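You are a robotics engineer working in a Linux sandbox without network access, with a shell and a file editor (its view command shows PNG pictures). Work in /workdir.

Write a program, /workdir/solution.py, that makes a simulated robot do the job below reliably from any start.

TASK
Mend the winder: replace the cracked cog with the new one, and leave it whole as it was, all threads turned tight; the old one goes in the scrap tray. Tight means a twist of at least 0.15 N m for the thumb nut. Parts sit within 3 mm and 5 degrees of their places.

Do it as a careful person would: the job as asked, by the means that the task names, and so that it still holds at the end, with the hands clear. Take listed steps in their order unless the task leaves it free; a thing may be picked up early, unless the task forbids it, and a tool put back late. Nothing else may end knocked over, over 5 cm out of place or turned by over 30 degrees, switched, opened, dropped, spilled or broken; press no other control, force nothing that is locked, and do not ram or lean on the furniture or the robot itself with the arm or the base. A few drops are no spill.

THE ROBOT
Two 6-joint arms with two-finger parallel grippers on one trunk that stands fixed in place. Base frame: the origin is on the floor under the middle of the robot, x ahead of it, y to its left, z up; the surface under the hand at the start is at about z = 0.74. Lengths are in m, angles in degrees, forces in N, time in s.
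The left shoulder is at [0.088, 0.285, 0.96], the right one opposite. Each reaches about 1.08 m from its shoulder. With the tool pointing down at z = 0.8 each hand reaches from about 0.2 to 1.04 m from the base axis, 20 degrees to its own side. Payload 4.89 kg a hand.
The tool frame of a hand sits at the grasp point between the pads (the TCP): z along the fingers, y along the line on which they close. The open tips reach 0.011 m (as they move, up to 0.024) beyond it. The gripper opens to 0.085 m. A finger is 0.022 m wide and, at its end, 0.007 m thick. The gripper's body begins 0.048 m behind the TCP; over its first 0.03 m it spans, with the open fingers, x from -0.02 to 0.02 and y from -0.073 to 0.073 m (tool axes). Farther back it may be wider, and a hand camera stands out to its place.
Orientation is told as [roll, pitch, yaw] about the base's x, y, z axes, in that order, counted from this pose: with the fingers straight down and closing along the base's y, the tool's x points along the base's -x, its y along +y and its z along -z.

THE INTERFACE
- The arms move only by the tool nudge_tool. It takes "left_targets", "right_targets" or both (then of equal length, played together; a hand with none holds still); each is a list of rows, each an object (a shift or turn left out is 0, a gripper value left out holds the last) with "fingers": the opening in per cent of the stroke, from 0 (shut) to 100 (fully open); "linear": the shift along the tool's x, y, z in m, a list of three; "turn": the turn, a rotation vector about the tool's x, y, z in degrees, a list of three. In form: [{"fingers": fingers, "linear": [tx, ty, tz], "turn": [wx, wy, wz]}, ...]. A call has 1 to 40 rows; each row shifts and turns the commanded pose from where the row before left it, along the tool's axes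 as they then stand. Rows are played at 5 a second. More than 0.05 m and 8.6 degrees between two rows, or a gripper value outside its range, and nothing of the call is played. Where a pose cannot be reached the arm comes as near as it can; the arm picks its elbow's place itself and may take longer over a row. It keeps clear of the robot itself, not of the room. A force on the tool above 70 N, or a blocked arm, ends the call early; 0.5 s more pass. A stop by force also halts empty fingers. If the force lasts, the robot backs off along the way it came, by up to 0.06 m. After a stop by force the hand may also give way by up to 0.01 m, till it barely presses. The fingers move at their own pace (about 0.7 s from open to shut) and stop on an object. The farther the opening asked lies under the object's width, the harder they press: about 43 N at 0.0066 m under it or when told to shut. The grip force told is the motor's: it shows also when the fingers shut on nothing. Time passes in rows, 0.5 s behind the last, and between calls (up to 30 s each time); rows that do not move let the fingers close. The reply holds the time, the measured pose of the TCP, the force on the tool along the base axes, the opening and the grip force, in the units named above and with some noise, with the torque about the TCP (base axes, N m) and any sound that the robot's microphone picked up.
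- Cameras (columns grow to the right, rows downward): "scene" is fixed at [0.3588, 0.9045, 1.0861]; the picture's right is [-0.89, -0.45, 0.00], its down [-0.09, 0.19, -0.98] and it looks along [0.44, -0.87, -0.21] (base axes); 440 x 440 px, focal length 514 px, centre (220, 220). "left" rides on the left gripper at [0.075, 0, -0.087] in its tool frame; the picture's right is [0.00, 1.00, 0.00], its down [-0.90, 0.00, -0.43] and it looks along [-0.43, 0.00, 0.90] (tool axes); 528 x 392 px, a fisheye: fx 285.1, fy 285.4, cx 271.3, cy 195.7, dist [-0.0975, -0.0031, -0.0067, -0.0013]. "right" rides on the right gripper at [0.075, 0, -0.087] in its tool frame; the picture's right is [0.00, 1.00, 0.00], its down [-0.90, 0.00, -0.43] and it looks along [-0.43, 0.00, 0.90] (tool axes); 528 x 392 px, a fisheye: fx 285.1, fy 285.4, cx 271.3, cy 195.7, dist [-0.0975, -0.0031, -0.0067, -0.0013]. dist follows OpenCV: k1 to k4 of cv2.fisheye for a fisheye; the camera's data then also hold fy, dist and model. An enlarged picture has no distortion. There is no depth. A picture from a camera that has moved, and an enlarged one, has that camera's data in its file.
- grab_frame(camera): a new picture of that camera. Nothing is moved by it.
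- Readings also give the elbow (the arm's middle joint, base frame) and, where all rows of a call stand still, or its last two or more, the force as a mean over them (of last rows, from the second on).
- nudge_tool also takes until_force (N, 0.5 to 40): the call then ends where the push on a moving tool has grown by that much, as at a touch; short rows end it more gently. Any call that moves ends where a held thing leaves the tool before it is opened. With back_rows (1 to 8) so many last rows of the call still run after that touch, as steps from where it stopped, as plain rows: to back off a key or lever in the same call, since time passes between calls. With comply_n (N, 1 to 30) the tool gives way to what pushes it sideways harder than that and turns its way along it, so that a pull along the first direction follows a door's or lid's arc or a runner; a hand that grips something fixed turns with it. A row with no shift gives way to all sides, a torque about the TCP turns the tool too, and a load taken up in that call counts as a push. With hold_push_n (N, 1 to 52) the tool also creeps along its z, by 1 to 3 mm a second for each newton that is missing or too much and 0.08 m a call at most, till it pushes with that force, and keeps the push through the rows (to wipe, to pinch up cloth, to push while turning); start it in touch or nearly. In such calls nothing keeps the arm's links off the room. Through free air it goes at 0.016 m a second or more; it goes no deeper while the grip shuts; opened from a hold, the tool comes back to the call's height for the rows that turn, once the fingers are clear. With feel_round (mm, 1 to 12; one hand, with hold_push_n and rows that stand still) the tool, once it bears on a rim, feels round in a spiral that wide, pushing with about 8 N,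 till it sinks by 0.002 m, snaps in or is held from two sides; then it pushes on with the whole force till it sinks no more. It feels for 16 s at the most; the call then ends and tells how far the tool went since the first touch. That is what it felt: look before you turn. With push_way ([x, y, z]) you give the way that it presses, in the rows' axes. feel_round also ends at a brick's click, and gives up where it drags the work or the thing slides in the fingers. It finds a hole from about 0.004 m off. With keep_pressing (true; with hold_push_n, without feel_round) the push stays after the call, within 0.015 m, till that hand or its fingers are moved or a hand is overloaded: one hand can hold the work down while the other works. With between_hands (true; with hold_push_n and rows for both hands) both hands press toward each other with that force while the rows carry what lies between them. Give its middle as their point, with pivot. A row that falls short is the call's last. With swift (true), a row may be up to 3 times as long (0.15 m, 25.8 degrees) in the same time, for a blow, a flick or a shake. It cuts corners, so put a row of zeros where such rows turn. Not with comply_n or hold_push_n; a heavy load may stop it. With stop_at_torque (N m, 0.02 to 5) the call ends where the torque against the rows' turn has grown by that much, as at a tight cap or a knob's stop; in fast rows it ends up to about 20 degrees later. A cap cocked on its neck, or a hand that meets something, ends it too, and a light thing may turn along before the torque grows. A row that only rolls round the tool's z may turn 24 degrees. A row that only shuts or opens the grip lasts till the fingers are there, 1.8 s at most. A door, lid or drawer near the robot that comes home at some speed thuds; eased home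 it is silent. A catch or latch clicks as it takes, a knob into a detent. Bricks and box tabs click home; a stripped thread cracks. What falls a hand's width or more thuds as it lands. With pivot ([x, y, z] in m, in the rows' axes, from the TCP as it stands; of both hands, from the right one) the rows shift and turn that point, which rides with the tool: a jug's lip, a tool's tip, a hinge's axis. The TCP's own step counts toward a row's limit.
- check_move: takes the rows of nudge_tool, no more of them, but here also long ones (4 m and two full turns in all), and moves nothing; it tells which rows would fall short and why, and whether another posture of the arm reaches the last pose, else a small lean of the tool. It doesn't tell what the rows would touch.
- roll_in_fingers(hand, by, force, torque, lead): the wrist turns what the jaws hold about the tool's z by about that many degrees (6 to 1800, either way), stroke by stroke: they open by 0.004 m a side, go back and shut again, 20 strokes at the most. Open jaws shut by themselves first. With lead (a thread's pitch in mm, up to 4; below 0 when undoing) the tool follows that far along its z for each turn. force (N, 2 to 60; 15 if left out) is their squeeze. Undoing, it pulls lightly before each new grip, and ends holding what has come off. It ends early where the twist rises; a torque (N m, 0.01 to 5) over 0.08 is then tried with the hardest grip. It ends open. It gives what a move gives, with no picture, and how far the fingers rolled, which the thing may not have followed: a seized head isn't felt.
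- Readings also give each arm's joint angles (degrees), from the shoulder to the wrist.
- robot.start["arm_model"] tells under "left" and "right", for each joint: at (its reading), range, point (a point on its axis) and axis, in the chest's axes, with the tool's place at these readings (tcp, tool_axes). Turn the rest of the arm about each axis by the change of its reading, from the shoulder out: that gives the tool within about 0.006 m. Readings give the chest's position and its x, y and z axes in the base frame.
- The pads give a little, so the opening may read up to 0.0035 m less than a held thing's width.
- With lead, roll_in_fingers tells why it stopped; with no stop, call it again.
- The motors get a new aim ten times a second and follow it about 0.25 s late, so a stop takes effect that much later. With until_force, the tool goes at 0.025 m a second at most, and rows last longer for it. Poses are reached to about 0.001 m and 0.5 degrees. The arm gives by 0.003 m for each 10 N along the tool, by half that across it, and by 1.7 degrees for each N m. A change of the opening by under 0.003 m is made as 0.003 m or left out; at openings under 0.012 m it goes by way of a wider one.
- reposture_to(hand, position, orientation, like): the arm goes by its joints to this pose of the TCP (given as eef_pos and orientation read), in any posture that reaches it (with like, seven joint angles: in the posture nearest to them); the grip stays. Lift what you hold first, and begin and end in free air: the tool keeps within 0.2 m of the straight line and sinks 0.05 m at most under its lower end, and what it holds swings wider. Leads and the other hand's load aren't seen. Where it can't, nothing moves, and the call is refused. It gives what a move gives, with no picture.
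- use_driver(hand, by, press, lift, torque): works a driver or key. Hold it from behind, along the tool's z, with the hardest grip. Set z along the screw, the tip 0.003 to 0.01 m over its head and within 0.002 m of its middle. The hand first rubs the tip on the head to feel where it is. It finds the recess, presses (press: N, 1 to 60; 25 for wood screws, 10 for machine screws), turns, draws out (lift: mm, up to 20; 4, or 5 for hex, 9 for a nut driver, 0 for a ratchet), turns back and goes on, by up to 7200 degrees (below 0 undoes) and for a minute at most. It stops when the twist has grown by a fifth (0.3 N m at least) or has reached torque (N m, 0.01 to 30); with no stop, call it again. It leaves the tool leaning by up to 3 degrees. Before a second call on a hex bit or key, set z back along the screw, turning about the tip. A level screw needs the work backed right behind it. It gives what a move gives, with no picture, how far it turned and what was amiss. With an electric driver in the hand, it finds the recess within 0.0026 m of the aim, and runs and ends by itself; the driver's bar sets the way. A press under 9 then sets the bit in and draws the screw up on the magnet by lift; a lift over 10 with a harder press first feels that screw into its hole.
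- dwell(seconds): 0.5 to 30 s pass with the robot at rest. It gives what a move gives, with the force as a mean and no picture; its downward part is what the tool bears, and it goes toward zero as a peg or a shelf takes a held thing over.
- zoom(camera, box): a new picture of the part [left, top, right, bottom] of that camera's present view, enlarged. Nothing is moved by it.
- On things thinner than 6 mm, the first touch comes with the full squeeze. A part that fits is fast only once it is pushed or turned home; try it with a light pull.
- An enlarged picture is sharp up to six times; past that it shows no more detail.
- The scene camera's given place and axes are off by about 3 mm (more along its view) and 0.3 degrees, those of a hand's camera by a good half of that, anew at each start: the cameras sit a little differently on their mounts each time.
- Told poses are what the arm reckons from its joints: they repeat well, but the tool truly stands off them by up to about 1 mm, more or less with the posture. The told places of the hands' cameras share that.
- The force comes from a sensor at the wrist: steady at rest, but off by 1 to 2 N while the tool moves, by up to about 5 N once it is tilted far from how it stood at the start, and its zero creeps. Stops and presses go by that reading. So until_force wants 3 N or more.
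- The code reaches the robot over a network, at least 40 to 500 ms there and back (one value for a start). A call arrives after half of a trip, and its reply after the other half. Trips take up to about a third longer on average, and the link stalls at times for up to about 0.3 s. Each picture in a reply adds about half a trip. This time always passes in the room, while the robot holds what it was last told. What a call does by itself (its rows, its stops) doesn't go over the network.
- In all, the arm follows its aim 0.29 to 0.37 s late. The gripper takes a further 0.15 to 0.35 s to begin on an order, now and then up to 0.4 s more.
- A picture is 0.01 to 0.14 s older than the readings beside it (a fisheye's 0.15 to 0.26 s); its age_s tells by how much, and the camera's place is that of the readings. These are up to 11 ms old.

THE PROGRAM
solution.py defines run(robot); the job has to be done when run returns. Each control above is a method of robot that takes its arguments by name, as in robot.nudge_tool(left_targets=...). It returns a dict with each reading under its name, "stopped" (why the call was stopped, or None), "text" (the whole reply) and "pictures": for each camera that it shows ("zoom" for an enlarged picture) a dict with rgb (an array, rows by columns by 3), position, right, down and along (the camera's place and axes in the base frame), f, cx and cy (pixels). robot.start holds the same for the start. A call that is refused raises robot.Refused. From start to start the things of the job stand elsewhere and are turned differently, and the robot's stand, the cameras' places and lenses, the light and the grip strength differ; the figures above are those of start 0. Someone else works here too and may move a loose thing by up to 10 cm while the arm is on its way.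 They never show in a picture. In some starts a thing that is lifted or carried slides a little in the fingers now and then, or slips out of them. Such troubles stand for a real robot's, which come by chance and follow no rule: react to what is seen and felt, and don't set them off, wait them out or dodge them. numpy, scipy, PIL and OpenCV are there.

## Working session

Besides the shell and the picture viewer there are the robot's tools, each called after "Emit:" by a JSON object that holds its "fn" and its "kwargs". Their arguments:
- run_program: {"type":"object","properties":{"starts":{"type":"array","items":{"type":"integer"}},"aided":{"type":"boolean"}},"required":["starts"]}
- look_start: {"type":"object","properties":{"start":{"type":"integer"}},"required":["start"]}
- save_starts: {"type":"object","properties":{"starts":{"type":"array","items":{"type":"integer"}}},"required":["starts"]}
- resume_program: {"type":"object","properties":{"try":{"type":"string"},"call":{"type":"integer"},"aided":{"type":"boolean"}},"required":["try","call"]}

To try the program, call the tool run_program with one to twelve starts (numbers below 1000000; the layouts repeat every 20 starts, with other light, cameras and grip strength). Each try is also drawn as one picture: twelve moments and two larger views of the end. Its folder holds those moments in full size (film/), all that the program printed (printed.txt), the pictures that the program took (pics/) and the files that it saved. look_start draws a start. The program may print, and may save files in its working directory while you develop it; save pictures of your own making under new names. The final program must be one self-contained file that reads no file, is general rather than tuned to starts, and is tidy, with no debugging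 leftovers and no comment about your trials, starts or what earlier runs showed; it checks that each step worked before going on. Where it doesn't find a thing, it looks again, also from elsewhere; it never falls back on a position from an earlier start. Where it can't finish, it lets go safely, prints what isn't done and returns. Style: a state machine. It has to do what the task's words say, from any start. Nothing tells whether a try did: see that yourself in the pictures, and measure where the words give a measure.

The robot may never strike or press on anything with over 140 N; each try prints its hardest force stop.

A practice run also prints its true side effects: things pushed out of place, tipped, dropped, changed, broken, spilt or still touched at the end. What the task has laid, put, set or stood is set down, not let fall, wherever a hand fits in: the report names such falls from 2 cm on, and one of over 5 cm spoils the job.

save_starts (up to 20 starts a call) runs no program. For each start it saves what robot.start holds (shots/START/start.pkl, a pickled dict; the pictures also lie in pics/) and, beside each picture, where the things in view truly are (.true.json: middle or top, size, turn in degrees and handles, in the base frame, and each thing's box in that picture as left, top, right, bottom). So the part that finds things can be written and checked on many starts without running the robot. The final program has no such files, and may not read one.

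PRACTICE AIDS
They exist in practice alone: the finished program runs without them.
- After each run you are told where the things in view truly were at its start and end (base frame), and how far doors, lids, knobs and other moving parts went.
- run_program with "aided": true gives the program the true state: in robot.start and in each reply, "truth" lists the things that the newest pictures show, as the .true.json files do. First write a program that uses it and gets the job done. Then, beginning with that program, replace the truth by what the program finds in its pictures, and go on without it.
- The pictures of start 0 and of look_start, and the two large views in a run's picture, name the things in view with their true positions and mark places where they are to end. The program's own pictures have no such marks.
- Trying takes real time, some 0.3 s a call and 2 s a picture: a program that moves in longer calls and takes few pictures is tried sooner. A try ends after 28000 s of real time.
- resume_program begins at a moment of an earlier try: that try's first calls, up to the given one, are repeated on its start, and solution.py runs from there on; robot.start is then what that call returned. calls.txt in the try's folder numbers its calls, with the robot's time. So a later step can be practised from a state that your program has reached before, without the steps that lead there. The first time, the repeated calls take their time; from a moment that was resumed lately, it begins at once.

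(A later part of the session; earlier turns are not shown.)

```bash
cd /workdir; cat dev/src/d_search.py dev/src/e_arm.py
```

```text
# ---------------------------------------------------------------- searching by colour

class Template:
    """Colour swatches and outline of some bodies, by which to rate many poses of them at once."""

    def __init__(self, bodies, views, scene, table):
        self.shape, self.views, self.table = bodies[0].shape, views, table
        self.random = np.random.default_rng(0)
        rows, names = [], []
        for body in bodies:
            shape, T = body.shape, inverse(bodies[0].T) @ body.T
            keep = (shape.colours != "") & (shape.colours != "paper")
            for other in bodies:
                if other is not body:
                    keep &= ~other.hides(body.points, bodies[0].middle + UP)
            rows.append(np.hstack([apply(T, shape.points[keep]), shape.normals(shape.points[keep]) @ T[:3, :3].T]))
            names += list(shape.colours[keep])
        keep = self.random.permutation(len(names))[:260]
        self.swatches, self.names = np.vstack(rows)[keep], np.array(names)[keep]
        self.sizes = {name: np.sqrt(sum(np.sum(body.shape.colours == name) * body.shape.step ** 2 / 7
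                                        for body in bodies))
                      for name in sorted(set(names)) if names.count(name) > len(names) / 6}
        others = [body for body in scene if body not in bodies]
        self.maps = [{name: view.likeness(name, others) for name in set(names)} for view in views]
        self.outline = None
        if self.shape in (COVER, LEAFLET):
            edges = self.shape.edges(UP)
            edges = edges[edges[:, 2] > edges[:, 2].max() - 0.2 * MM]
            self.outline = edges[::len(edges) // 150]

    def rate(self, poses, blur=1.5 * MM):
        """About 1 for a pose that suits the pictures, 0 for one out of sight and less for a wrong one."""
        turn, shift = poses[:, :3, :3].transpose(0, 2, 1), poses[:, None, :3, 3]
        points, normals = self.swatches[:, :3] @ turn + shift, self.swatches[:, 3:] @ turn
        merit, middles = np.zeros(len(poses)), self.shape.middle @ turn + shift[:, 0]
        ring = 1.25 * self.shape.radius * circle(2, 0)[:, 3:]
        for view, maps in zip(self.views, self.maps):
            around = view.project(middles[:, None] + ring @ view.T[:3, :3].T)
            facing, uv = np.maximum((unit(view.eye - points) * normals).sum(-1), 0), view.project(points)
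            for name, likeness in maps.items():
                mine = self.names == name
                merit += (facing[:, mine] * sample(likeness, uv[:, mine])).sum(1) / (0.25 * len(mine))
                merit -= np.maximum(sample(likeness, around), 0).mean(1) * mine.mean() * 1.5
            if self.outline is not None:
                line = self.outline[:, :3] @ turn + shift
                uv = view.project(line)
                normal = unit(view.project(line + MM * self.outline[:, 3:] @ turn) - uv)[..., ::-1] * [1, -1]
                strength = view.edge_strength(uv, normal, blur / view.pixel_size(poses[0, :3, 3]))
                merit += 3 * (strength / (strength + 4) * (sample(view.colours()[3] * 1.0, uv) > 0.5)).mean(1)
        return merit / len(self.views)

    def patches(self, colour):
        """Eye and ray to each of those patches of a colour whose size suits best."""
        found = []
        for view, maps in zip(self.views, self.maps):
            mask = cv2.morphologyEx((maps[colour] > 0.3).astype(np.uint8), cv2.MORPH_OPEN, np.ones((3, 3)))
            mask = cv2.morphologyEx(mask, cv2.MORPH_CLOSE, np.ones((5, 5)))
            _, _, stats, centres = cv2.connectedComponentsWithStats(mask)
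            for area, centre in zip(stats[1:, cv2.CC_STAT_AREA], centres[1:]):
                place = view.on_level(centre, TABLE_Z + 0.02)
                misfit = abs(np.log(np.sqrt(area) * view.pixel_size(place) / self.sizes[colour]))
                if misfit < 1.3 and self.table[Terrain.cells(place)]:
                    found.append((misfit, view.eye, view.rays(centre)))
        return [entry[1:] for entry in sorted(found, key=lambda entry: entry[0])[:4 + 2 * len(self.views)]]

    def seeds(self, turns, floors):
        """Poses with these rotations and at these heights that put the body on the patches."""
        poses, origins = [], floors - (turns[:, 2] @ self.shape.points.T).min(1)
        for colour in self.sizes:
            mine = self.swatches[self.names == colour, :3]
            for eye, ray in self.patches(colour):
                marks = self.random.choice(mine, len(turns))
                marks[::2] = mine.mean(0)
                marks = np.einsum("nij,nj->ni", turns, marks)
                some = np.tile(np.eye(4), (len(turns), 1, 1))
                some[:, :3, :3] = turns
                some[:, :3, 3] = eye + np.outer((origins + marks[:, 2] - eye[2]) / ray[2], ray) - marks
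                poses += list(some)
        return np.reshape(poses, (-1, 4, 4))

    def distinct(self, poses, merits, most, crowd):
        """The best of the poses that differ from each other, no more than `crowd` of them in one place."""
        shape, keep = self.shape, []
        marks = shape.middle + shape.radius / 2 * np.array([[0, 0, 1], [0, 0, -1], [0, shape.period > 90, 0]])
        places = marks @ poses[:, :3, :3].transpose(0, 2, 1) + poses[:, None, :3, 3]
        for i in np.argsort(-merits):
            gaps = norm(places[keep] - places[i]).max(1)
            if (gaps > min(shape.radius / 3, 0.012)).all() and np.sum(gaps < 2 * shape.radius) < crowd:
                keep.append(i)
                if len(keep) == most:
                    break
        return poses[keep]

    def climb(self, poses, wander, most, crowd):
        """Improve the poses by ever smaller random steps (mm, degrees); returns the best distinct ones."""
        if not len(poses):
            return []
        middle = self.shape.middle
        merits = np.concatenate([self.rate(poses[i:i + 1000], 4 * MM) for i in range(0, len(poses), 1000)])
        poses = self.distinct(poses, merits, 3 * most, 3 * crowd)
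        for scale in np.geomspace(1, 0.12, 14):
            steps = self.random.normal(size=(len(poses) * 40, 6)) * wander * scale
            steps[::40] = 0
            tried = np.repeat(poses, 40, axis=0)
            centres = tried[:, :3, :3] @ middle + tried[:, :3, 3] + steps[:, :3] * MM
            tried[:, :3, :3] = Rotation.from_rotvec(steps[:, 3:], degrees=True).as_matrix() @ tried[:, :3, :3]
            tried[:, :3, 3] = centres - tried[:, :3, :3] @ middle
            lowest = (tried[:, 2, :3] @ self.swatches[:, :3].T).min(1)
            tried[:, 2, 3] = np.maximum(tried[:, 2, 3], TABLE_Z - lowest)
            merits = self.rate(tried, (1 + 3 * scale) * MM).reshape(-1, 40)
            poses = tried[np.arange(len(poses)) * 40 + merits.argmax(1)]
        poses = self.distinct(poses, merits.max(1), most, crowd)
        return list(poses[self.rate(poses) > 0.08])

    def standing(self):
        """Poses at which the pictures may show the bodies standing on the table, the likeliest first."""
        turns = Rotation.from_rotvec(np.outer(np.linspace(0, 2 * np.pi, 300), UP)).as_matrix()
        reach = self.shape.radius / MM / 6
        return self.climb(self.seeds(turns, TABLE_Z), [reach, reach, 0, 0, 0, 8], 4, 2)

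    def leaning(self):
        """The same for the leaflet on its stand."""
        turns = np.array([(upright((0, 0, 0), yaw) @ LEAFLET_LEAN)[:3, :3] for yaw in np.linspace(-30, 30, 600)])
        return self.climb(self.seeds(turns, TABLE_Z + 3 * MM), [12, 12, 0, 0, 0, 4], 3, 3)

    def fallen(self, rests, near=None):
        """The same for a part that has fallen, on the table or the winder, roughly into one of these rotations."""
        random, count, shape = self.random, 700, self.shape
        leans = Rotation.from_rotvec(random.normal(size=(count, 3)) * random.choice([0, 0.15, 0.5], (count, 1)))
        yaws = Rotation.from_rotvec(np.outer(random.uniform(0, 2 * np.pi, count), UP))
        turns = (yaws * leans * rests[random.integers(len(rests), size=count)]).as_matrix()
        seeds = self.seeds(turns, TABLE_Z + random.choice([0, 0, 0, 22, 22, 34, 45, 60], count) * MM)
        if near is not None:
            seeds = seeds[norm(seeds[:, :3, :3] @ shape.middle + seeds[:, :3, 3] - near) < shape.radius + 0.02]
        wander = 3 * [min(shape.radius / MM / 4, 10)] + 3 * [min(0.7 / shape.radius, 25)]
        return self.climb(seeds, wander, 6, 1 if near is None else 6)


# ---------------------------------------------------------------- the arms

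def lean_and_yaw(T):
    """A tool's orientation: its lean from straight down (about x and y) and its yaw, in degrees."""
    lean = unit(np.cross(-UP, T[:3, 2])) * (180 - tilt_of(T))
    return np.append(lean[:2], yaw_of(pose(turn=-lean) @ T))


def tool_path(A, B, step, turn_step):
    """Poses after A up to B, along which the wrist does not wind up."""
    a, b = (np.concatenate([T[:3, 3], lean_and_yaw(T)]) for T in (A, B))
    change = b - a
    count = int(max(norm(change[:3]) / step, (norm(change[3:5]) + abs(change[5])) / turn_step) + 0.999)
    return [pose(c[:3], (*c[3:5], 0)) @ hand_down((0, 0, 0), c[5]) for c in np.linspace(a, b, max(count, 1) + 1)[1:]]


class Chain:
    """The joints of an arm, to tell where it can put the tool."""

    def __init__(self, start, side):
        model = {key: np.array(value) for key, value in start["arm_model"][side].items()}
        moving = model["range"][:, 1] > model["range"][:, 0]
        chest, tool = pose(start["chest position"]), pose(model["tcp"])
        chest[:3, :3], tool[:3, :3] = np.transpose(start["chest axes"]), model["tool_axes"].T
        self.limits = model["range"][moving] - model["at"][moving, None] + [14, -14]
        self.points, self.axes = apply(chest, model["point"][moving]), model["axis"][moving] @ chest[:3, :3].T
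        self.tool = chest @ tool

    def forward(self, turns):
        T, points, axes = np.eye(4), [], []
        for turn, point, axis in zip(turns, self.points, self.axes):
            points.append(apply(T, point))
            axes.append(T[:3, :3] @ axis)
            T = T @ turned(np.eye(4), turn * axis, point)
        return T @ self.tool, np.array(points), np.array(axes)

    def links(self, goal):
        """Points along the forearm and wrist with the tool at the goal, or None if that is out of reach."""
        turns = np.zeros(len(self.points))
        for target in tool_path(self.tool, goal, 0.1, 25) + 7 * [goal]:
            T, points, axes = self.forward(turns)
            error = np.concatenate([target[:3, 3] - T[:3, 3], 0.2 * np.radians(turn_between(T, target))])
            slope = np.hstack([np.cross(axes, T[:3, 3] - points), 0.2 * axes])
            turns += np.clip(np.degrees(np.linalg.solve(slope @ slope.T + 2e-4 * np.eye(6), slope @ error)), -30, 30)
        if norm(error) < 2 * MM and ((self.limits[:, 0] < turns) & (turns < self.limits[:, 1])).all():
            return segments(points[2:5], 0.03)[:, :3]
        return None


class Arm:
    """An arm with its gripper and camera.  `aim` is the pose that its rows go on from."""

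    def __init__(self, robot, side):
        self.robot, self.side = robot, side
        self.read(robot.start)
        self.aim = self.tool
        self.chain = Chain(robot.start, side)
        self.lens = View(robot.start["pictures"][side])
        self.camera = inverse(self.tool) @ self.lens.told
        self.mount = np.eye(4)
        self.held = self.in_hand = self.grip_width = None

    def read(self, reply):
        keys = "eef_pos", "orientation", "force", "moment", "grip_width"
        position, orientation, self.force, self.moment, self.opening = (reply[f"{self.side}_{key}"] for key in keys)
        self.force, self.moment = np.array(self.force), np.array(self.moment)
        self.tool = pose(position, Rotation.from_euler("xyz", orientation, degrees=True).as_rotvec(degrees=True))
        self.tool = self.tool @ hand_down((0, 0, 0))
        self.stopped, self.text = reply["stopped"], reply["text"]

    def play(self, rows, **options):
        """Play the rows; tells whether they ran to their end."""
        for first in range(0, len(rows), 40):
            self.read(self.robot.nudge_tool(**{f"{self.side}_targets": rows[first:first + 40]}, **options))
            if self.stopped:
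                self.aim = self.tool
            if self.held:
                self.held.T = self.tool @ self.in_hand
                if self.opening < self.grip_width - 4 * MM or "left the tool" in self.text:
                    raise Dropped(f"the {self.held.name} slipped out of the fingers")
            if self.stopped:
                return False
        return True

    def rows(self, path, step, turn_step=8.0):
        """The rows that take the aim along a path."""
        rows = []
        for goal in path:
            for target in tool_path(self.aim, goal, step, turn_step):
                change = inverse(self.aim) @ target
                linear, turn = change[:3, 3].round(4), turn_between(np.eye(4), change).round(1)
                rows.append({"linear": linear.tolist(), "turn": turn.tolist()})
                self.aim = self.aim @ pose(linear, turn)
        return rows

    def move(self, path, step=0.02, opening=None):
        """Move through free air and come to rest."""
        rows = self.rows(path, step) + [{}]
        if opening is not None:
            rows[0]["fingers"] = self.per_cent(opening)
        if not self.play(rows):
            raise Trouble(f"the {self.side} arm was stopped on its way")
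        self.aim = blend(self.aim, self.tool, 0.5)

    def settle(self, goal):
        """Move to a pose nearby and take out what the arm is off."""
        for _ in range(4):
            self.move([goal], step=0.01)
            if norm(self.tool[:3, 3] - goal[:3, 3]) < 0.5 * MM:
                break

    def probe(self, goal, force, step=2 * MM):
        """Move to the goal unless the tool meets this force; tells whether it got there."""
        return self.play(self.rows([goal], step, 2.0), until_force=force)

    def along(self, distance):
        """The aim, shifted in the direction in which the fingers point."""
        return self.aim @ pose(distance * UP)

    def roll(self, yaw, advance, opening, step=22.5, **options):
        """Set the fingers, then turn about the upright tool's z to this yaw while going along it."""
        angle = yaw_of(self.aim) - yaw
        count = int(abs(angle) / step + 0.95) or 1
        turn, depths = round(angle / count, 1), np.linspace(0, advance, count + 1).round(4)
        self.aim = self.aim @ pose(depths[-1] * UP, count * turn * UP)
        rows = [{"linear": [0, 0, depth], "turn": [0, 0, float(turn)]} for depth in np.diff(depths).round(4).tolist()]
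        return self.play([{"fingers": self.per_cent(opening)}] + rows, **options)

    def tug(self):
        """Pull lightly; tells whether what the fingers are shut on is held fast."""
        start = shifted(self.aim, (self.tool - self.aim)[2, 3] * UP)
        self.play(self.rows([shifted(start, 3 * MM * UP)], MM) + [{}])
        fast = self.tool[2, 3] - start[2, 3] < 1.7 * MM
        if fast:
            self.play(self.rows([start], 3 * MM))
        return fast

    def rest(self):
        """Stand still so that force and moment are read as means."""
        self.play([{}] * 3)

    @staticmethod
    def per_cent(opening):
        return min(round(float(opening) / 0.00085), 100)

    def set_fingers(self, opening):
        self.held = None
        self.play([{"fingers": self.per_cent(opening)}])

    def grips(self, pinch):
        return abs(self.opening - pinch.width * MM) < 4 * MM

    def hold(self, part, in_hand):
        self.held, self.in_hand, self.grip_width = part, in_hand, self.opening

    def look(self, point=None, size=None):
        """A wide picture, or an enlarged one of what lies within `size` of a point."""
        if point is None:
            picture = self.robot.grab_frame(camera=self.side)["pictures"][self.side]
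        else:
            self.lens.T = self.tool @ self.camera @ self.mount
            half = int(np.clip(size / self.lens.pixel_size(point), 33, 150))
            most = np.array(self.lens.rgb.shape[1::-1]) - half
            u, v = np.clip(self.lens.project(point), half, most).astype(int).tolist()
            picture = self.robot.zoom(camera=self.side, box=[u - half, v - half, u + half, v + half])["pictures"]["zoom"]
        return View(picture, self.mount, Body("gripper", gripper_shape(round(self.opening, 3), False), self.tool))

    def close_up(self, body):
        return self.look(body.middle, min(body.shape.radius + 0.018, 0.1))

    def route(self, goal, scene):
        """Poses from the aim to the goal or above it that clear the scene; a load is kept low."""
        clearance = 0.011 if self.held else 0.03
        terrain = Terrain([body for body in scene if body is not self.held], clearance + 2 * MM)
        points = gripper_shape(round(float(self.opening), 2) if self.held else 0.06).points
        if self.held:
            points = np.vstack([points, apply(self.in_hand, self.held.shape.points)])
        path = [self.aim] + tool_path(self.aim, goal, clearance + 4 * MM, 8)
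        line = np.array([T[2, 3] for T in path])
        floor = line + [terrain.depth(apply(T, points)) + clearance for T in path]
        floor[[0, -1]] = np.maximum(floor, line)[[0, -1]]
        steps = np.arange(len(path))
        heights = (floor - 0.025 * np.maximum(abs(steps[:, None] - steps) - 1, 0)).max(1)
        if not self.held:
            heights = np.maximum(heights, line)
        return [shifted(T, (height - z) * UP) for T, height, z in zip(path, heights, line)]

    def travel(self, goal, scene, opening=None, land=True):
        """Go over the scene to the goal, or without `land` only as far down as is safe for anything."""
        self.move(self.route(goal, scene) + land * [goal], 0.02 if self.held else 0.045, opening)

    def reaches(self, goal, scene):
        """Whether the arm can put the tool there with its links clear of the scene."""
        links = self.chain.links(goal)
        return links is not None and links[:, 2].min() > TABLE_Z + 0.08 and all(
            body.distance(links).min() > 0.07 for body in scene if body is not self.held)
```

```bash
cd /workdir; cat dev/src/f_bench.py
```

```text
# ---------------------------------------------------------------- what stands on the table

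SHOWN_WIDE, SHOWN_CLOSE = 0.3, 0.45  # share of a thing's edges that pictures must show for it to count as seen
STEEPEST = 56  # degrees by which the tool may lean
LOOKALIKES = {0: [(0, 0, 0), (180, 0, 0)], 15: [(0, 0, 0), (0, 0, 5), (0, 0, -5)]}  # turns to try, by a shape's period
SLANTS = [0, 180] + [sign * slant for slant in (25, 40, 47, 55, 75, 90, 110, 130, 140, 155) for sign in (1, -1)]


def quarters(slant):
    """How many quarter turns from upright a part stays that the tool holds at this slant to its axis."""
    return int((abs(slant) + 90 - STEEPEST) // 90)


@dataclass
class Grasp:
    pinch: Pinch
    T: np.ndarray  # the tool in the part's frame
    upright: bool  # the tool points along the part's z, so that the part can be fitted this way
    play: float  # mm by which the open fingers are wider than the part

    @property
    def quarters(self):
        return quarters(180 - tilt_of(self.T))

    @property
    def opening(self):
        return (self.pinch.width + self.play) * MM

    @property
    def point(self):
        return np.array(self.pinch.point) * MM


def grasps(part, yaw):
    """The ways to take a part as it lies, the best first."""
    axis, found = part.T[:3, 2], []
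    for rank, pinch in enumerate(part.kind.pinches):
        if pinch.along_x:
            sides = [part.T[:3, 0]]
        elif 20 < tilt_of(part.T) < 160:
            sides = [unit(np.cross(UP, axis))]
        else:
            sides = [unit(np.cross(axis, upright((0, 0, 0), angle)[:3, 0])) for angle in range(0, 180, 30)]
        for side, sign, slant in product(sides, (1, -1), [0] if part.seated else SLANTS):
            T = pose(apply(part.T, np.array(pinch.point) * MM))
            T[:3, :3] = np.column_stack([np.cross(axis, sign * side), sign * side, -axis])
            T = T @ pose(turn=(0, slant, 0))
            *lean, tool_yaw = lean_and_yaw(T)
            if norm(lean) > STEEPEST or abs(tool_yaw) > 140:
                continue
            cost = 30 * rank + 120 * (bool(slant) + quarters(slant)) + norm(lean) + (abs(slant) + abs(tool_yaw - yaw)) / 6
            for share, aside, play in product((1, 0.65, 0.35, 0), (0, 4, -4, 8, -8), (20, 8)):
                shift = (aside * MM, 0, share * pinch.depth * MM - finger_tip(pinch.width * MM))
                grasp = Grasp(pinch, inverse(part.T) @ T @ pose(shift), rank == slant == aside == 0 < share - 0.5, play)
                found.append((cost - 60 * share + 5 * abs(aside) - 3 * play, grasp))
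    return [grasp for _, grasp in sorted(found, key=lambda entry: entry[0])]


def has_room(tool, grasp, own, around):
    """Whether the fingers at this pose can open and draw back, clear of the part's and other things' points."""
    around = around[norm(around - tool[:3, 3]) < 0.33]
    for opening, back in ((grasp.pinch.width * MM, 0), *product([grasp.opening], (0, 0.015, 0.04))):
        gripper = Body("gripper", gripper_shape(round(opening, 3)), tool @ pose(-back * UP))
        if (gripper.points[:, 2].min() < TABLE_Z + 0.8 * MM
                or gripper.distance(own).min() < (MM if opening == grasp.opening else -2 * MM)
                or gripper.distance(around).min(initial=1) < MM):
            return False
    return True


def lift_for(tool, grasp):
    """How far the tool has to rise for the gripper to clear the table."""
    return max(TABLE_Z + MM - apply(tool, gripper_shape(round(grasp.pinch.width * MM, 3)).points)[:, 2].min(), 0)


def stances(part, grasp, tool):
    """Poses in which the part that this tool holds can be put on the table, upright ones first, each with a cost."""
    found, yaw_now, hand = [], lean_and_yaw(tool)[2], inverse(part.T) @ tool
    for tilt in {0} | {sign * tilt for _, tilt in part.kind.rests for sign in (1, -1)}:
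        rest = pose(turn=(0, tilt, 0)) @ upright((0, 0, 0), -yaw_of(hand))
        rest = shifted(rest, (TABLE_Z - apply(rest, part.shape.points)[:, 2].min()) * UP)
        if tilt_of(rest @ hand) > 177 - STEEPEST and lift_for(rest @ hand, grasp) < 8 * MM:
            found += [(abs(tilt) / 100 + abs(yaw - yaw_now) / 1000, upright((0, 0, 0), yaw) @ rest)
                      for yaw in wrap(yaw_now + np.arange(0, 360, 30)) if abs(yaw) < 140]
    return sorted(found, key=lambda entry: entry[0])


class Bench:
    """The things on the table, as far as they are known."""

    def __init__(self):
        self.base, self.gear = Body("winder", BASE), Body("gear", GEAR, pose((0, GEAR_Y * MM, 24 * MM)))
        self.tray, self.leaflet = Body("tray", TRAY), Body("leaflet", LEAFLET)
        self.parts = {part.name: part for part in (
            Part("crank", CRANKS, GEAR_Y, 55), Part("core", CORES, COG_Y, 54),
            Part("left nut", NUTS, STUD_Y, 45), Part("right nut", NUTS, -STUD_Y, 45), Part("cover", COVERS, 0, 36),
            Part("old cog", OLD_COGS, COG_Y, 24), Part("new cog", NEW_COGS, COG_Y, 24, seated=False))}
        self.scene = []
        self.inland = np.zeros(Terrain.SIZE, np.float32)  # how far each place is from the table's edge and from clutter
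        self.inland[50:350, 15:515] = 1

    @property
    def winder(self):
        return [self.base, self.gear] + [part for part in self.parts.values() if part.seated]

    def others(self, *bodies):
        return [body for body in self.scene if body not in bodies]

    def seat(self, part):
        return self.base.T @ part.seat

    def note_seat(self, part):
        """Keep the turn at which the crank and the cog's teeth sit, to put them back as they were."""
        if part.kind in (CRANKS, OLD_COGS):
            twin = self.parts["new cog"] if part.kind is OLD_COGS else part
            twin.seat = part.seat = part.seat @ pose(turn=yaw_of(inverse(self.seat(part)) @ part.T) * UP)

    def in_place(self, part):
        off = inverse(self.seat(part)) @ part.T
        return norm(off[:3, 3]) < 2 * MM and (part.shape.period < 360 or abs(yaw_of(off)) < 3.5)

    def in_tray(self, part):
        place = apply(inverse(self.tray.T), part.middle)
        return abs(place[:2]).max() < 0.042 and place[2] < 0.028

    def plausible(self, bodies):
        """Whether the bodies rest on something and do not pass through other things."""
        points = bodies[0].points
        gaps = np.min([points[:, 2] - TABLE_Z] + [body.distance(points) for body in self.others(*bodies)], axis=0)
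        return gaps.min() < 4 * MM and np.mean(gaps < -3 * MM) < 0.1

    # ------------------------------------------------------------ seeing

    def template(self, bodies, views):
        return Template(bodies, views, self.scene, cv2.dilate(self.inland, np.ones((11, 11))) > 0)

    def adopt(self, bodies, tries, before):
        """Put the bodies at the best plausible one of these (merit, pose) pairs; tells whether there is one."""
        for _, T in sorted(tries, key=lambda entry: -entry[0]):
            carry(bodies, T)
            if self.plausible(bodies):
                self.scene = self.others(*bodies) + bodies
                return True
        carry(bodies, before)
        return False

    def find(self, bodies, views):
        """Look for large bodies that stand on the table; tells whether the wide pictures show them."""
        scene, before, tries = self.others(*bodies), bodies[0].T, []
        template = self.template(bodies, views)
        for T in template.leaning() if bodies[0] is self.leaflet else template.standing():
            carry(bodies, T)
            sweep(views, bodies, scene, 8 * MM)
            share = fit(views, bodies, scene, [8, 8, 0, 0, 0, 5], reaches=(6, 4, 3, 2, 1.5))
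            if share > SHOWN_WIDE and template.rate(bodies[0].T[None])[0] > 0.3:
                tries.append((share, bodies[0].T))
        return self.adopt(bodies, tries, before)

    def spots(self, part, views):
        """Places at which the wide pictures may show a part, the likeliest first."""
        template, spots = self.template([part], views), []
        poses = template.fallen(part.resting_turns()) + template.standing()
        for T in sorted(poses, key=lambda T: -template.rate(T[None])[0]):
            middle = apply(T, part.shape.middle)
            if all(norm(middle - spot) > part.shape.radius for spot in spots) and middle[2] > TABLE_Z - 0.02:
                spots.append(middle)
        return spots

    def guesses(self, part, spot, template):
        """Poses from which to fit a part that is thought to lie at a spot."""
        poses, terrain = template.fallen(part.resting_turns(), spot), Terrain(self.others(part), 0)
        middle = apply(poses[0], part.shape.middle) if poses else spot
        if part.kind is COVERS:
            poses += [T @ pose(turn=180 * UP) for T in poses]
        for rest, yaw in product(part.resting_turns().as_rotvec(degrees=True), range(0, 360, 24)):
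            T = upright((0, 0, 0), yaw) @ pose(turn=rest)
            if part.kind is not COVERS and (part.shape.period == 360 or yaw < 50 or 20 < tilt_of(T) < 160):
                T = shifted(T, middle - apply(T, part.shape.middle))
                sunk = TABLE_Z - apply(T, part.shape.points)[:, 2].min()
                poses.append(shifted(T, max(sunk, min(terrain.depth(apply(T, part.shape.points)), 0)) * UP))
        return poses + [self.seat(part)] * int(norm(apply(self.seat(part), part.shape.middle) - spot) < 0.03)

    def identify(self, part, spot, wide, close):
        """Find how a part lies near a spot, from pictures taken from several sides; tells whether they show it."""
        scene, before, template, rough, tries = self.others(part), part.T, self.template([part], wide), [], []
        reach = min(part.shape.radius / MM / 5, 7)
        for T in self.guesses(part, spot, template):
            part.T = T
            sweep(close, [part], scene, (3 + reach) * MM)
            share = fit(close, [part], scene, 3 * [reach] + 3 * [15], reaches=np.geomspace(reach, 1.5, int(reach) + 2))
            rough.append((share + 0.3 * template.rate(part.T[None])[0], part.T))
        for _, T in sorted(rough, key=lambda entry: -entry[0])[:4]:
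            for turn in LOOKALIKES.get(part.shape.period, [(0, 0, 0)]):
                part.T = T @ turned(np.eye(4), turn, part.shape.middle)
                fit(close, [part], scene, [2, 2, 2, 5, 5, 5], reaches=(3, 2, 1.6, 1.2, 0.9, 0.7, 0.5))
                merit, share = evidence(close, part, scene)
                if merit > 80 and share > SHOWN_CLOSE and template.rate(part.T[None])[0] > 0.1:
                    tries.append((merit, part.T))
        if not self.adopt([part], tries, before):
            return False
        off = inverse(self.seat(part)) @ part.T
        part.seated = norm(off[:2, 3]) < 3 * MM and off[2, 3] < part.kind.rise * MM and tilt_of(off) < 4
        if part.seated:
            part.T = self.seat(part) @ upright(off[2, 3] * (off[2, 3] > 1.5 * MM) * UP, yaw_of(off))
        elif tilt_of(part.T) < 4 and part.position[2] < TABLE_Z + 2.5 * MM:
            part.T = upright((*part.position[:2], TABLE_Z), yaw_of(part.T))
        return True

    def map_table(self, views):
        """Find the places that show neither bare table nor a known thing."""
        cells = np.dstack(np.mgrid[:Terrain.SIZE[0], :Terrain.SIZE[1]]) * Terrain.CELL + Terrain.CORNER
        places, votes = np.dstack([cells, np.full(Terrain.SIZE, TABLE_Z)]), 0
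        for view in views:
            _, saturation, value, usable = view.colours()
            vote = np.where((saturation < 0.33) & (value > 0.3), 1, -1) * (usable & ~view.silhouette(self.scene))
            votes = votes + sample(vote.astype(np.float32), view.project(places))
        marked = cv2.morphologyEx((votes < 0).astype(np.uint8), cv2.MORPH_OPEN, np.ones((9, 9)))
        self.inland = cv2.distanceTransform((1 - marked) * (self.inland > 0), cv2.DIST_L2, 5) * Terrain.CELL

    def missing(self, view, arm):
        """The things within a wide picture that neither it nor a close look shows in their places."""
        missing = []
        for bodies in [self.winder] + [[body] for body in self.others(*self.winder, self.leaflet)]:
            if view.sees(bodies[0].middle[None], self.others(*bodies), border=40)[0]:
                before = bodies[0].T
                share = fit([view], bodies, self.scene, [2, 2, 0, 0, 0, 1], reaches=(3, 2, 1.5))
                carry(bodies, before)
                if share < SHOWN_WIDE + 0.1 and not self.measure(bodies, [arm.close_up(bodies[0])]):
                    missing.append(bodies)
        return missing

    def measure(self, bodies, views, span=5 * MM):
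        """Refine the place of bodies from close pictures; tells whether these show them."""
        before, period, yaws = bodies[0].T, bodies[0].shape.period, [0]
        if len(bodies) == 1 and period and tilt_of(before) < 20:
            yaws = np.arange(-7.5, 7, 2.5) if period == 15 else [-3, 0, 3]
        sweep(views, bodies, self.scene, span, yaws)
        share = fit(views, bodies, self.scene, [2, 2, 0, 0, 0, 3 * (period > 0 or tilt_of(before) > 20)])
        seen = share > (SHOWN_WIDE if bodies[0] is self.tray else SHOWN_CLOSE)
        if not seen:
            carry(bodies, before)
        return seen

    def measure_grip(self, arm, grasp, views):
        """Find how the held part sits in the fingers, where it may have slid; tells whether the pictures show it."""
        part, axes, tries = arm.held, arm.tool[:3, :3], []
        believed, spin = part.T, 3 * bool(part.shape.period)
        for swing, drop in ((0, 0), (-5, 1), (5, 1), (-11, 1.5), (11, 1.5), (0, 4)):
            part.T = shifted(turned(believed, swing * axes[:, 1], apply(believed, grasp.point)), -drop * MM * UP)
            freedom = [2, 0.5, 0.1 if swing else 2, 0.4, 4, spin] if drop else [1.5, 0.5, 0.1, 0.3, 0.4, spin]
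            sweep(views, [part], self.scene, 3 * MM)
            tries.append((fit(views, [part], self.scene, freedom, axes) - 0.035 * drop, part.T))
            if tries[0][0] > 0.93:
                break
        share, T = max(tries, key=lambda entry: entry[0])
        part.T = T if share > SHOWN_CLOSE else believed
        arm.in_hand = inverse(arm.tool) @ part.T
        return share > SHOWN_CLOSE

    # ------------------------------------------------------------ choosing grasps and places

    def obstacles(self, part):
        return np.vstack([body.points for body in self.others(part)])

    def grasp(self, arm, part, upright_only=False):
        """The best way in which this arm can take the part, or None."""
        around = self.obstacles(part)
        for grasp in grasps(part, -90 if part.seated and part.kind is NUTS else part.kind.yaw):
            tool = part.T @ grasp.T
            if ((grasp.upright or not upright_only) and has_room(tool, grasp, part.points, around)
                    and any(quarters(tilt_of(T)) <= grasp.quarters for _, T in stances(part, grasp, tool))
                    and all(arm.reaches(T, self.others(part)) for T in (tool, shifted(tool, 0.08 * UP)))):
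                return grasp
        return None

    def can_stand(self, arm, grasp, T):
        """Whether the arm can let go of the held part at this pose, or a few mm above it."""
        T = shifted(T, lift_for(T @ inverse(arm.in_hand), grasp) * UP)
        tool = T @ inverse(arm.in_hand)
        return has_room(tool, grasp, apply(T, arm.held.shape.points), self.obstacles(arm.held)) and all(
            arm.reaches(shifted(tool, height * UP), self.scene) for height in (0, 0.08))

    def tray_place(self, arm, grasp):
        """The pose in which this arm can put the held part in the tray, or None."""
        floor = apply(self.tray.T, (4 * MM - TABLE_Z) * UP)
        places = (shifted(T, floor) for _, T in stances(arm.held, grasp, arm.tool))
        return next((T for T in places if self.can_stand(arm, grasp, T)), None)

    def can_take(self, arm, part, T):
        """Whether the arm could take the part from this pose upright, or so as to turn it a quarter nearer to that."""
        before, part.T = part.T, T
        grasp = self.grasp(arm, part, tilt_of(T) < 1)
        part.T = before
        return grasp is not None and (grasp.upright or grasp.quarters < quarters(tilt_of(T)))

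    def free_place(self, arm, grasp, wish, taker):
        """A pose on the bare table near `wish` for the held part, where the arm `taker` can get it; or None."""
        part, ways = arm.held, stances(arm.held, grasp, arm.tool)
        terrain = Terrain(self.others(part), 0.036)
        grid = product(np.arange(-0.18, 0.07, 0.015), np.arange(-0.45, 0.45, 0.015), [-TABLE_Z])
        spots = apply(self.base.T, np.array(list(grid)))
        costs = norm((spots - wish)[:, :2]) + 3 * np.maximum(0.1 - self.inland[Terrain.cells(spots)], 0)
        costs, spoilt = costs[:, None] + [cost for cost, _ in ways], np.zeros(len(ways))
        for spot, way in zip(*np.unravel_index(np.argsort(costs, axis=None), costs.shape)):
            T = shifted(ways[way][1], spots[spot])
            footprint = apply(T, part.shape.points[::5]) * [1, 1, 0] + TABLE_Z * UP
            if spoilt[way] < 60 and terrain.depth(footprint) < MM and self.inland[Terrain.cells(footprint)].min() > 0.03:
                if (taker.reaches(hand_down(T[:3, 3] + 0.13 * UP), []) and self.can_stand(arm, grasp, T)
                        and self.can_take(taker, part, T)):
                    return T
                spoilt[way] += 1
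        return None
```

```bash
cd /workdir; cat dev/src/g_job.py
```

```text
# ---------------------------------------------------------------- the job

STEPS = [("take off", "crank"), ("take off", "core"), ("take off", "left nut"), ("take off", "right nut"),
         ("take off", "cover"), ("scrap", "old cog"), ("fit", "new cog"), ("fit", "cover"),
         ("fit", "right nut"), ("fit", "left nut"), ("fit", "core"), ("fit", "crank")]
SCAN = [((0.62, 0.2), 0), ((0.62, -0.05), 0), ((0.76, -0.05), 0), ((0.76, 0.25), 0),
        ((0.55, -0.2), 0), ((0.55, 0.45), 0), ((0.65, -0.1), -60), ((0.7, 0.3), 60)]  # places and yaws to look from
SCAN_Z, MOST_TRIES = 1.05, 30
PITCH, TIGHT = 1 * MM, 0.24  # the nuts' thread, and the twist (N m) that they are given
NUT_PINCH = NUTS.pinches[0]
NUT_OPENING = (NUT_PINCH.width + 12) * MM
CRANK_HUB = 18.5 * MM  # its height


class Job:
    """The state machine.  Each state is a method that returns the next one."""

    def __init__(self, robot):
        self.left, self.right = Arm(robot, "left"), Arm(robot, "right")
        self.arm = self.right
        self.bench = Bench()
        self.steps = list(STEPS)
        self.task = self.part = self.grasp = None
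        self.secured = False  # the step's part has been pushed or turned home
        self.tries = self.inspections = 0

    def run(self):
        state = self.survey
        while state:
            try:
                state = state()
            except Dropped:
                state = self.recover

    # ------------------------------------------------------------ moves that several states make

    def count_try(self):
        self.tries += 1
        if self.tries > MOST_TRIES:
            raise Trouble(f"the tries to {self.task} the {self.part.name} did not work")

    def rise(self, arm):
        arm.move([shifted(arm.aim, max(SCAN_Z - arm.aim[2, 3], 0) * UP)], 0.04)

    def park(self, arm):
        self.rise(arm)
        arm.travel(hand_down((0.42, 0.52 if arm is self.left else -0.52, 1.08)), self.bench.scene, 0.085)

    def use(self, arm):
        if arm is not self.arm:
            self.park(self.arm)
            self.arm = arm

    def overlook(self, place, yaw, z=TABLE_Z + 0.22):
        """Bring the working hand over a place, or as near to that as it gets, and take a wide picture."""
        arm, place = self.arm, np.array(place[:2])
        for back in np.arange(0, 0.4, 0.03):
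            goal = hand_down((*(place + back * unit(arm.chain.points[0, :2] - place)), z), yaw)
            if arm.reaches(goal, self.bench.scene) and arm.reaches(shifted(goal, 0.08 * UP), []):
                break
        arm.travel(goal, self.bench.scene, 0.085, land=False)
        return arm.look()

    def track_down(self, part, views):
        """Look closely, from three sides, at the spots where wide pictures may show a part."""
        spots = self.bench.spots(part, views)[:4]
        if all(norm(part.middle - spot) > 0.02 for spot in spots):
            spots.append(part.middle)
        for spot in spots:
            wide, close = [], []
            for yaw in (-90, 0, 90):
                wide.append(self.overlook(apply(upright(spot, yaw), (-0.04, 0, 0)), yaw))
                close.append(self.arm.look(spot, part.shape.radius + 0.025))
            if self.bench.identify(part, spot, wide, close):
                return True
        return False

    def find_again(self, bodies):
        """Look for a thing round the place where it was, then all over the table; tells whether it is found."""
        self.use(self.left)
        body = bodies[0]
        for places in ([(body.middle, yaw) for yaw in (-90, 0, 90)], SCAN[:4], SCAN[4:]):
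            views = [self.overlook(place, yaw, SCAN_Z - 0.04) for place, yaw in places]
            if self.track_down(body, views) if isinstance(body, Part) else self.bench.find(bodies, views):
                return True
        return False

    def review(self, place, yaw):
        """Look over a place from high up, and follow whatever is no longer where it was."""
        for bodies in self.bench.missing(self.overlook(place, yaw), self.arm):
            if not self.find_again(bodies) and bodies[0] is self.bench.base:
                raise Trouble("the winder was not found")

    def standoff(self):
        """How far back from the grasp the finger tips are well clear of the part."""
        return 0.04 - apply(inverse(self.grasp.T), self.part.shape.points)[:, 2].min()

    def draw_back(self):
        """Open the fingers and take them off the part, along their axis."""
        self.arm.set_fingers(self.grasp.opening)
        self.arm.move([self.arm.along(-self.standoff())])

    # ------------------------------------------------------------ states: finding things

    def survey(self):
        """Find the things of the job and measure the left hand's camera."""
        bench, views, cog = self.bench, [], self.bench.parts["new cog"]
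        self.use(self.left)
        self.rise(self.arm)
        wanted = [bench.winder, [bench.leaflet], [bench.tray]]
        for place, yaw in SCAN:
            views.append(self.overlook(place, yaw, SCAN_Z))
            if len(views) >= 4:
                wanted = [bodies for bodies in wanted if not bench.find(bodies, views[-4:])]
                if not wanted:
                    break
        for bodies in wanted:
            if bodies[0] is not bench.leaflet:
                raise Trouble(f"the {bodies[0].name} was not found")
        bench.map_table(views)
        self.calibrate()
        cog.T = bench.tray.T
        if not (self.track_down(cog, views[:4]) or self.find_again([cog])):
            raise Trouble("the new cog was not found")
        return self.next_step

    def calibrate(self):
        """Find how the camera sits on the hand from pictures of the winder."""
        bench, arm = self.bench, self.arm
        for _ in range(3):
            self.review(bench.base.position, 0)
            pairs = []
            for place, yaw, y, size in ((0, -0.04), -90, 0.03, 0.07), ((0.02, 0), 0, 0, 0.125), ((0, 0.11), 90, 0.06, 0.07):
                arm.travel(bench.base.T @ hand_down((*place, 0.195), yaw), bench.scene, land=False)
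                pairs.append([arm.look(), arm.look(apply(bench.base.T, (0, y, 0.045)), size)])
            if fit_mount(pairs, bench.winder) > 0.55:
                arm.mount = inverse(pairs[0][0].told) @ pairs[0][0].T
                return
        raise Trouble("the winder could not be measured")

    def next_step(self):
        if not self.steps:
            return self.inspect
        self.task, name = self.steps[0]
        self.part, self.tries, self.secured = self.bench.parts[name], 0, False
        return self.locate

    def step_done(self):
        self.steps.pop(0)
        return self.next_step

    def judge(self):
        """Go on to the next step if the part, as just seen, is where it has to end."""
        if self.task == "scrap":
            return self.step_done if self.bench.in_tray(self.part) else self.locate
        return self.step_done if self.secured and self.bench.in_place(self.part) else self.locate

    def taker(self):
        """The arm that is to bring the part to its goal."""
        over_tray = hand_down(self.bench.tray.position + 0.15 * UP)
        return self.right if self.task == "scrap" and not self.left.reaches(over_tray, []) else self.left

    def choose_grasp(self):
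        """Choose the arm and its grasp; tells whether there is one."""
        bench, part = self.bench, self.part
        arms = [self.left] if part.seated else sorted((self.left, self.right), key=lambda arm: arm is not self.taker())
        for upright_only, arm in product((True, False), arms):
            self.grasp = bench.grasp(arm, part, upright_only)
            if self.grasp:
                self.use(arm)
                return True
        return False

    def locate(self):
        """Look at the part from high up, then from just above it."""
        self.count_try()
        bench, part = self.bench, self.part
        if self.choose_grasp():
            self.review(part.middle, lean_and_yaw(part.T @ self.grasp.T)[2])
        if not self.choose_grasp():
            return self.search
        arm, grasp, believed = self.arm, self.grasp, part.T
        arm.travel(believed @ grasp.T @ pose(-self.standoff() * UP), bench.scene, grasp.opening)
        views = [arm.close_up(part)]
        if part.seated and not bench.measure(bench.winder, [arm.look()] + views):
            return self.search
        if not bench.measure([part], views, (2 if part.seated else 6) * MM):
            return self.search
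        if part.seated and part.untouched:
            bench.note_seat(part)
        if not grasp.pinch.along_x and tilt_of(part.T) < 20:
            shift = apply(part.T, grasp.point) - apply(believed, grasp.point)
            grasp.T = inverse(part.T) @ shifted(believed @ grasp.T, shift)
        return self.take

    def search(self):
        """Look for a part that is not where it was thought to be."""
        self.count_try()
        self.use(self.left)
        if self.part.seated:
            self.review(self.bench.base.position, 0)
        if not self.find_again([self.part]):
            raise Trouble(f"the {self.part.name} was not found")
        return self.judge

    def recover(self):
        """The part has slipped out of the fingers."""
        self.part.seated = False
        self.draw_back()
        return self.search

    # ------------------------------------------------------------ states: taking a part

    def take(self):
        """Reach down and shut the fingers on the part."""
        arm, part = self.arm, self.part
        tool = part.T @ self.grasp.T
        arm.settle(tool @ pose(-(self.standoff() - 8 * MM) * UP))
        if not arm.probe(tool, 6, 5 * MM) and norm(arm.tool[:3, 3] - tool[:3, 3]) > 2 * MM:
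            self.draw_back()
            return self.search
        arm.settle(tool)
        arm.set_fingers(0)
        part.untouched = self.secured = False
        if not arm.grips(self.grasp.pinch):
            self.draw_back()
            return self.search
        return self.unscrew if part.seated and part.kind is NUTS else self.lift

    def unscrew(self):
        """Undo a nut by half turns till a light pull takes it off."""
        arm, nut = self.arm, self.part
        for _ in range(20):
            arm.roll(90, -PITCH * (90 - yaw_of(arm.aim)) / 360, 0)
            if not arm.grips(NUT_PINCH):
                return self.recover
            nut.T = arm.tool @ inverse(self.grasp.T)
            if self.above_seat() > 5.2 * MM and not arm.tug():
                nut.T = arm.tool @ inverse(self.grasp.T)
                return self.lift
            arm.roll(-90, 0, NUT_OPENING)
        raise Trouble(f"the {nut.name} does not come off")

    def lift(self):
        """Draw the part off whatever it sits on."""
        arm, part, point = self.arm, self.part, self.grasp.point
        in_hand = inverse(self.grasp.T)
        off = apply(inverse(arm.tool) @ part.T, point) - apply(in_hand, point)
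        arm.hold(part, shifted(in_hand, off * [1, 0, 1]))
        height = part.kind.rise * MM - self.above_seat() + 8 * MM if part.seated else 12 * MM
        part.seated = False
        if not arm.probe(shifted(arm.aim, height * UP), 18 if part.kind is CRANKS else 8, 3 * MM):
            self.draw_back()
            return self.search
        return self.deliver

    def deliver(self):
        """Decide where the held part goes."""
        if self.task == "fit" and self.arm is self.left and self.grasp.upright:
            return self.fit_part
        if self.task == "scrap" and self.bench.tray_place(self.arm, self.grasp) is not None:
            return self.scrap
        return self.put_down

    # ------------------------------------------------------------ states: setting a part down

    def set_down(self, T):
        """From just above, stand the held part at this pose and let go; tells whether it is seen there."""
        arm, part = self.arm, self.part
        self.bench.measure_grip(arm, self.grasp, [arm.close_up(part)])
        tool = T @ inverse(arm.in_hand)
        arm.move([shifted(tool, 12 * MM * UP)])
        arm.probe(shifted(tool, -8 * MM * UP), 3.5)
        part.T = shifted(T, (part.position - T[:3, 3]) * [1, 1, 0])
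        self.draw_back()
        return self.bench.measure([part], [arm.close_up(part)])

    def put_down(self):
        """Stand the part on a free spot of the table: for later, for the other hand or for a better grip."""
        arm, part, bench = self.arm, self.part, self.bench
        wish = part.position
        if self.task == "take off":
            wish = apply(bench.base.T, (0, 0.29, 0) if part.kind is COVERS else (-0.125, part.seat[1, 3], 0))
        place = bench.free_place(arm, self.grasp, wish, self.taker())
        if place is None:
            raise Trouble(f"there is no free place for the {part.name}")
        arm.travel(shifted(place, 0.014 * UP) @ inverse(arm.in_hand), bench.scene)
        if not self.set_down(place):
            return self.search
        return self.step_done if self.task == "take off" else self.locate

    def scrap(self):
        """Stand the old cog in the tray."""
        self.count_try()
        arm, bench = self.arm, self.bench
        place = bench.tray_place(arm, self.grasp)
        arm.travel(shifted(place, 0.034 * UP) @ inverse(arm.in_hand), bench.scene)
        view = arm.look()
        if not bench.measure([bench.tray], [view], 0.012):
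            return self.deliver if bench.find([bench.tray], [view]) else self.put_down
        place = shifted(place, (bench.tray.T - place)[:3, 3] * [1, 1, 0])
        return self.judge if self.set_down(place) else self.search

    # ------------------------------------------------------------ states: fitting a part

    def seated_tool(self, above=0.0):
        """The tool pose with which the held part is so far above its seat."""
        part, period, seat = self.part, self.part.shape.period, self.bench.seat(self.part)
        tool = seat @ inverse(self.arm.in_hand)
        turn = part.kind.yaw - lean_and_yaw(tool)[2]
        return shifted(turned(tool, (turn - (wrap(turn, period) if period else 0)) * UP, seat[:3, 3]), above * UP)

    def above_seat(self):
        """How far the part is above its seat."""
        return (self.part.T - self.bench.seat(self.part))[2, 3]

    def fit_part(self):
        """Hold the part over its seat, measure both and line them up."""
        self.count_try()
        arm, part, bench, kind = self.arm, self.part, self.bench, self.part.kind
        arm.travel(self.seated_tool((kind.rise + 14) * MM) @ pose((-kind.peek * MM, 0, 0)), bench.scene)
        target = bench.seat(part)[:3, 3] + kind.rise * MM * UP
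        views = [arm.look(), arm.look((target + part.position) / 2, min(part.shape.radius + 0.022, 0.09))]
        if not bench.measure(bench.winder, views):
            return self.fit_part if bench.find(bench.winder, views[:1]) else self.put_down
        if not bench.measure_grip(arm, self.grasp, views[1:]) or tilt_of(self.seated_tool()) < 165:
            return self.put_down
        arm.move([self.seated_tool((kind.rise + 9) * MM)])
        arm.settle(self.seated_tool((kind.rise + 3) * MM))
        return self.start_thread if kind is NUTS else self.insert

    def back_off(self):
        """Lift a part that would not go on; every other time it is then gripped anew."""
        self.arm.probe(shifted(self.arm.aim, ((self.part.kind.rise + 10) * MM - self.above_seat()) * UP), 12)
        return self.fit_part if self.tries % 2 == 0 else self.put_down

    def insert(self):
        """Lower the part on its pin or hubs and push it home."""
        arm, part, kind = self.arm, self.part, self.part.kind
        arm.probe(self.seated_tool(-MM), 5)
        if self.above_seat() > 3.5 * MM:
            arm.play([{}] * 3, hold_push_n=12, feel_round=4)
            arm.aim = arm.tool
        for twist in (4, -8, 12, -16) if kind is NEW_COGS else ():
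            if 3.5 * MM < self.above_seat() < 13 * MM:
                arm.move([turned(shifted(arm.aim, MM * UP), twist * UP, part.position)])
                arm.probe(arm.along(self.above_seat() + MM), 5)
        if self.above_seat() > 3.5 * MM:
            return self.back_off
        arm.probe(arm.along(0.01), 8, MM)
        self.draw_back()
        self.secured = True
        return self.snap_home if kind is CRANKS else self.check_seat

    def snap_home(self):
        """Press on the crank's hub with the shut fingers till it snaps in."""
        arm, start = self.arm, self.arm.aim
        above = self.bench.seat(self.part)[:3, 3] + (CRANK_HUB + finger_tip(0) + 8 * MM) * UP
        arm.set_fingers(0)
        arm.settle(hand_down(above, lean_and_yaw(start)[2]))
        arm.probe(arm.along(0.03), 30)
        self.secured = "snap" in arm.text
        arm.move([start])
        arm.set_fingers(self.grasp.opening)
        return self.check_seat

    def start_thread(self):
        """Set the nut on its stud and give it a first half turn under a light push."""
        arm = self.arm
        arm.probe(self.seated_tool(3 * MM), 3.5, MM)
        centre = apply(arm.tool, arm.in_hand[:3, 3] * [1, 0, 1])
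        path = [shifted(turned(arm.aim, -7.5 * k * UP, centre), -min(k / 3, 1 + k / 20) * MM * UP) for k in range(1, 25)]
        arm.play(arm.rows(path, 0.01), stop_at_torque=0.2)
        return self.screw if arm.tug() else self.back_off

    def screw(self):
        """Run the nut down by half turns till it meets the cover."""
        arm, nut, seat = self.arm, self.part, self.bench.seat(self.part)
        height = np.clip(self.above_seat(), 5.5 * MM, 7 * MM)
        arm.set_fingers(NUT_OPENING)
        arm.settle(hand_down(seat[:3, 3] + (height + self.grasp.T[2, 3]) * UP, -90))
        nut.seated = True
        for _ in range(18):
            arm.roll(90, 0, NUT_OPENING)
            sink = np.clip(height, 0, PITCH / 2)
            free = arm.roll(-90, sink, 0, 22.5 if height > 1.7 * MM else 6, stop_at_torque=0.15)
            if not arm.grips(NUT_PINCH):
                return self.recover
            height -= sink
            nut.T = shifted(seat, height * UP)
            if not free and self.tighten():
                if height > 2.5 * MM:
                    return self.unscrew
                self.draw_back()
                self.secured = True
                return self.check_seat
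        self.draw_back()
        return self.search

    def tighten(self):
        """Turn on in small steps; tells whether the twist came up to TIGHT."""
        arm, idle, twists = self.arm, [], []
        arm.roll(30, 0, NUT_OPENING)
        for _ in range(3):
            arm.rest()
            idle.append(arm.moment[2])
        arm.set_fingers(0)
        for _ in range(35):
            arm.play(arm.rows([turned(arm.aim, -2 * UP, arm.aim[:3, 3])], 0.01) + [{}] * 4)
            twists.append(arm.moment[2] - np.mean(idle))
            if sum(twists[-3:]) > 3 * TIGHT:
                return True
        return False

    def seen_in_place(self, part):
        """Whether a close look shows the part on its seat."""
        bench, views = self.bench, [self.arm.look(), self.arm.close_up(part)]
        part.seated = False
        if bench.measure(bench.winder, views):
            part.T = bench.seat(part)
            part.seated = bench.measure([part], views[1:], 3 * MM) and bench.in_place(part)
        return part.seated

    def check_seat(self):
        return self.judge if self.seen_in_place(self.part) else self.search

    # ------------------------------------------------------------ states: the end

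    def inspect(self):
        """Look the finished work over, and take up again what is not as it should be."""
        bench, cog = self.bench, self.bench.parts["old cog"]
        self.use(self.left)
        self.review(bench.tray.position, 0)
        if not bench.in_tray(cog):
            self.steps.append(("scrap", cog.name))
        for part in bench.parts["core"], bench.parts["crank"]:
            self.review(part.middle, part.kind.yaw)
            if not (self.seen_in_place(part) or self.find_again([part]) and bench.in_place(part)):
                self.steps.append(("fit", part.name))
        self.inspections += 1
        if self.steps and self.inspections > 2:
            raise Trouble("things do not stay in their places")
        return self.next_step if self.steps else self.finish

    def finish(self):
        self.park(self.arm)
        return None

    def give_up(self):
        """Set down what is held and take the hands away."""
        arm = self.arm
        with suppress(Trouble, arm.robot.Refused):
            if arm.held:
                arm.probe(shifted(arm.aim, -0.15 * UP), 4, 4 * MM)
        with suppress(Trouble, arm.robot.Refused):
            arm.set_fingers(arm.opening + 0.012)
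            self.park(arm)


def run(robot):
    job = Job(robot)
    try:
        job.run()
    except (Trouble, robot.Refused) as trouble:
        undone = ", ".join(f"{task} the {name}" for task, name in job.steps) or "the last look at the work"
        print(f"Stopped, because {trouble}. Not done: {undone}.")
        job.give_up()
```

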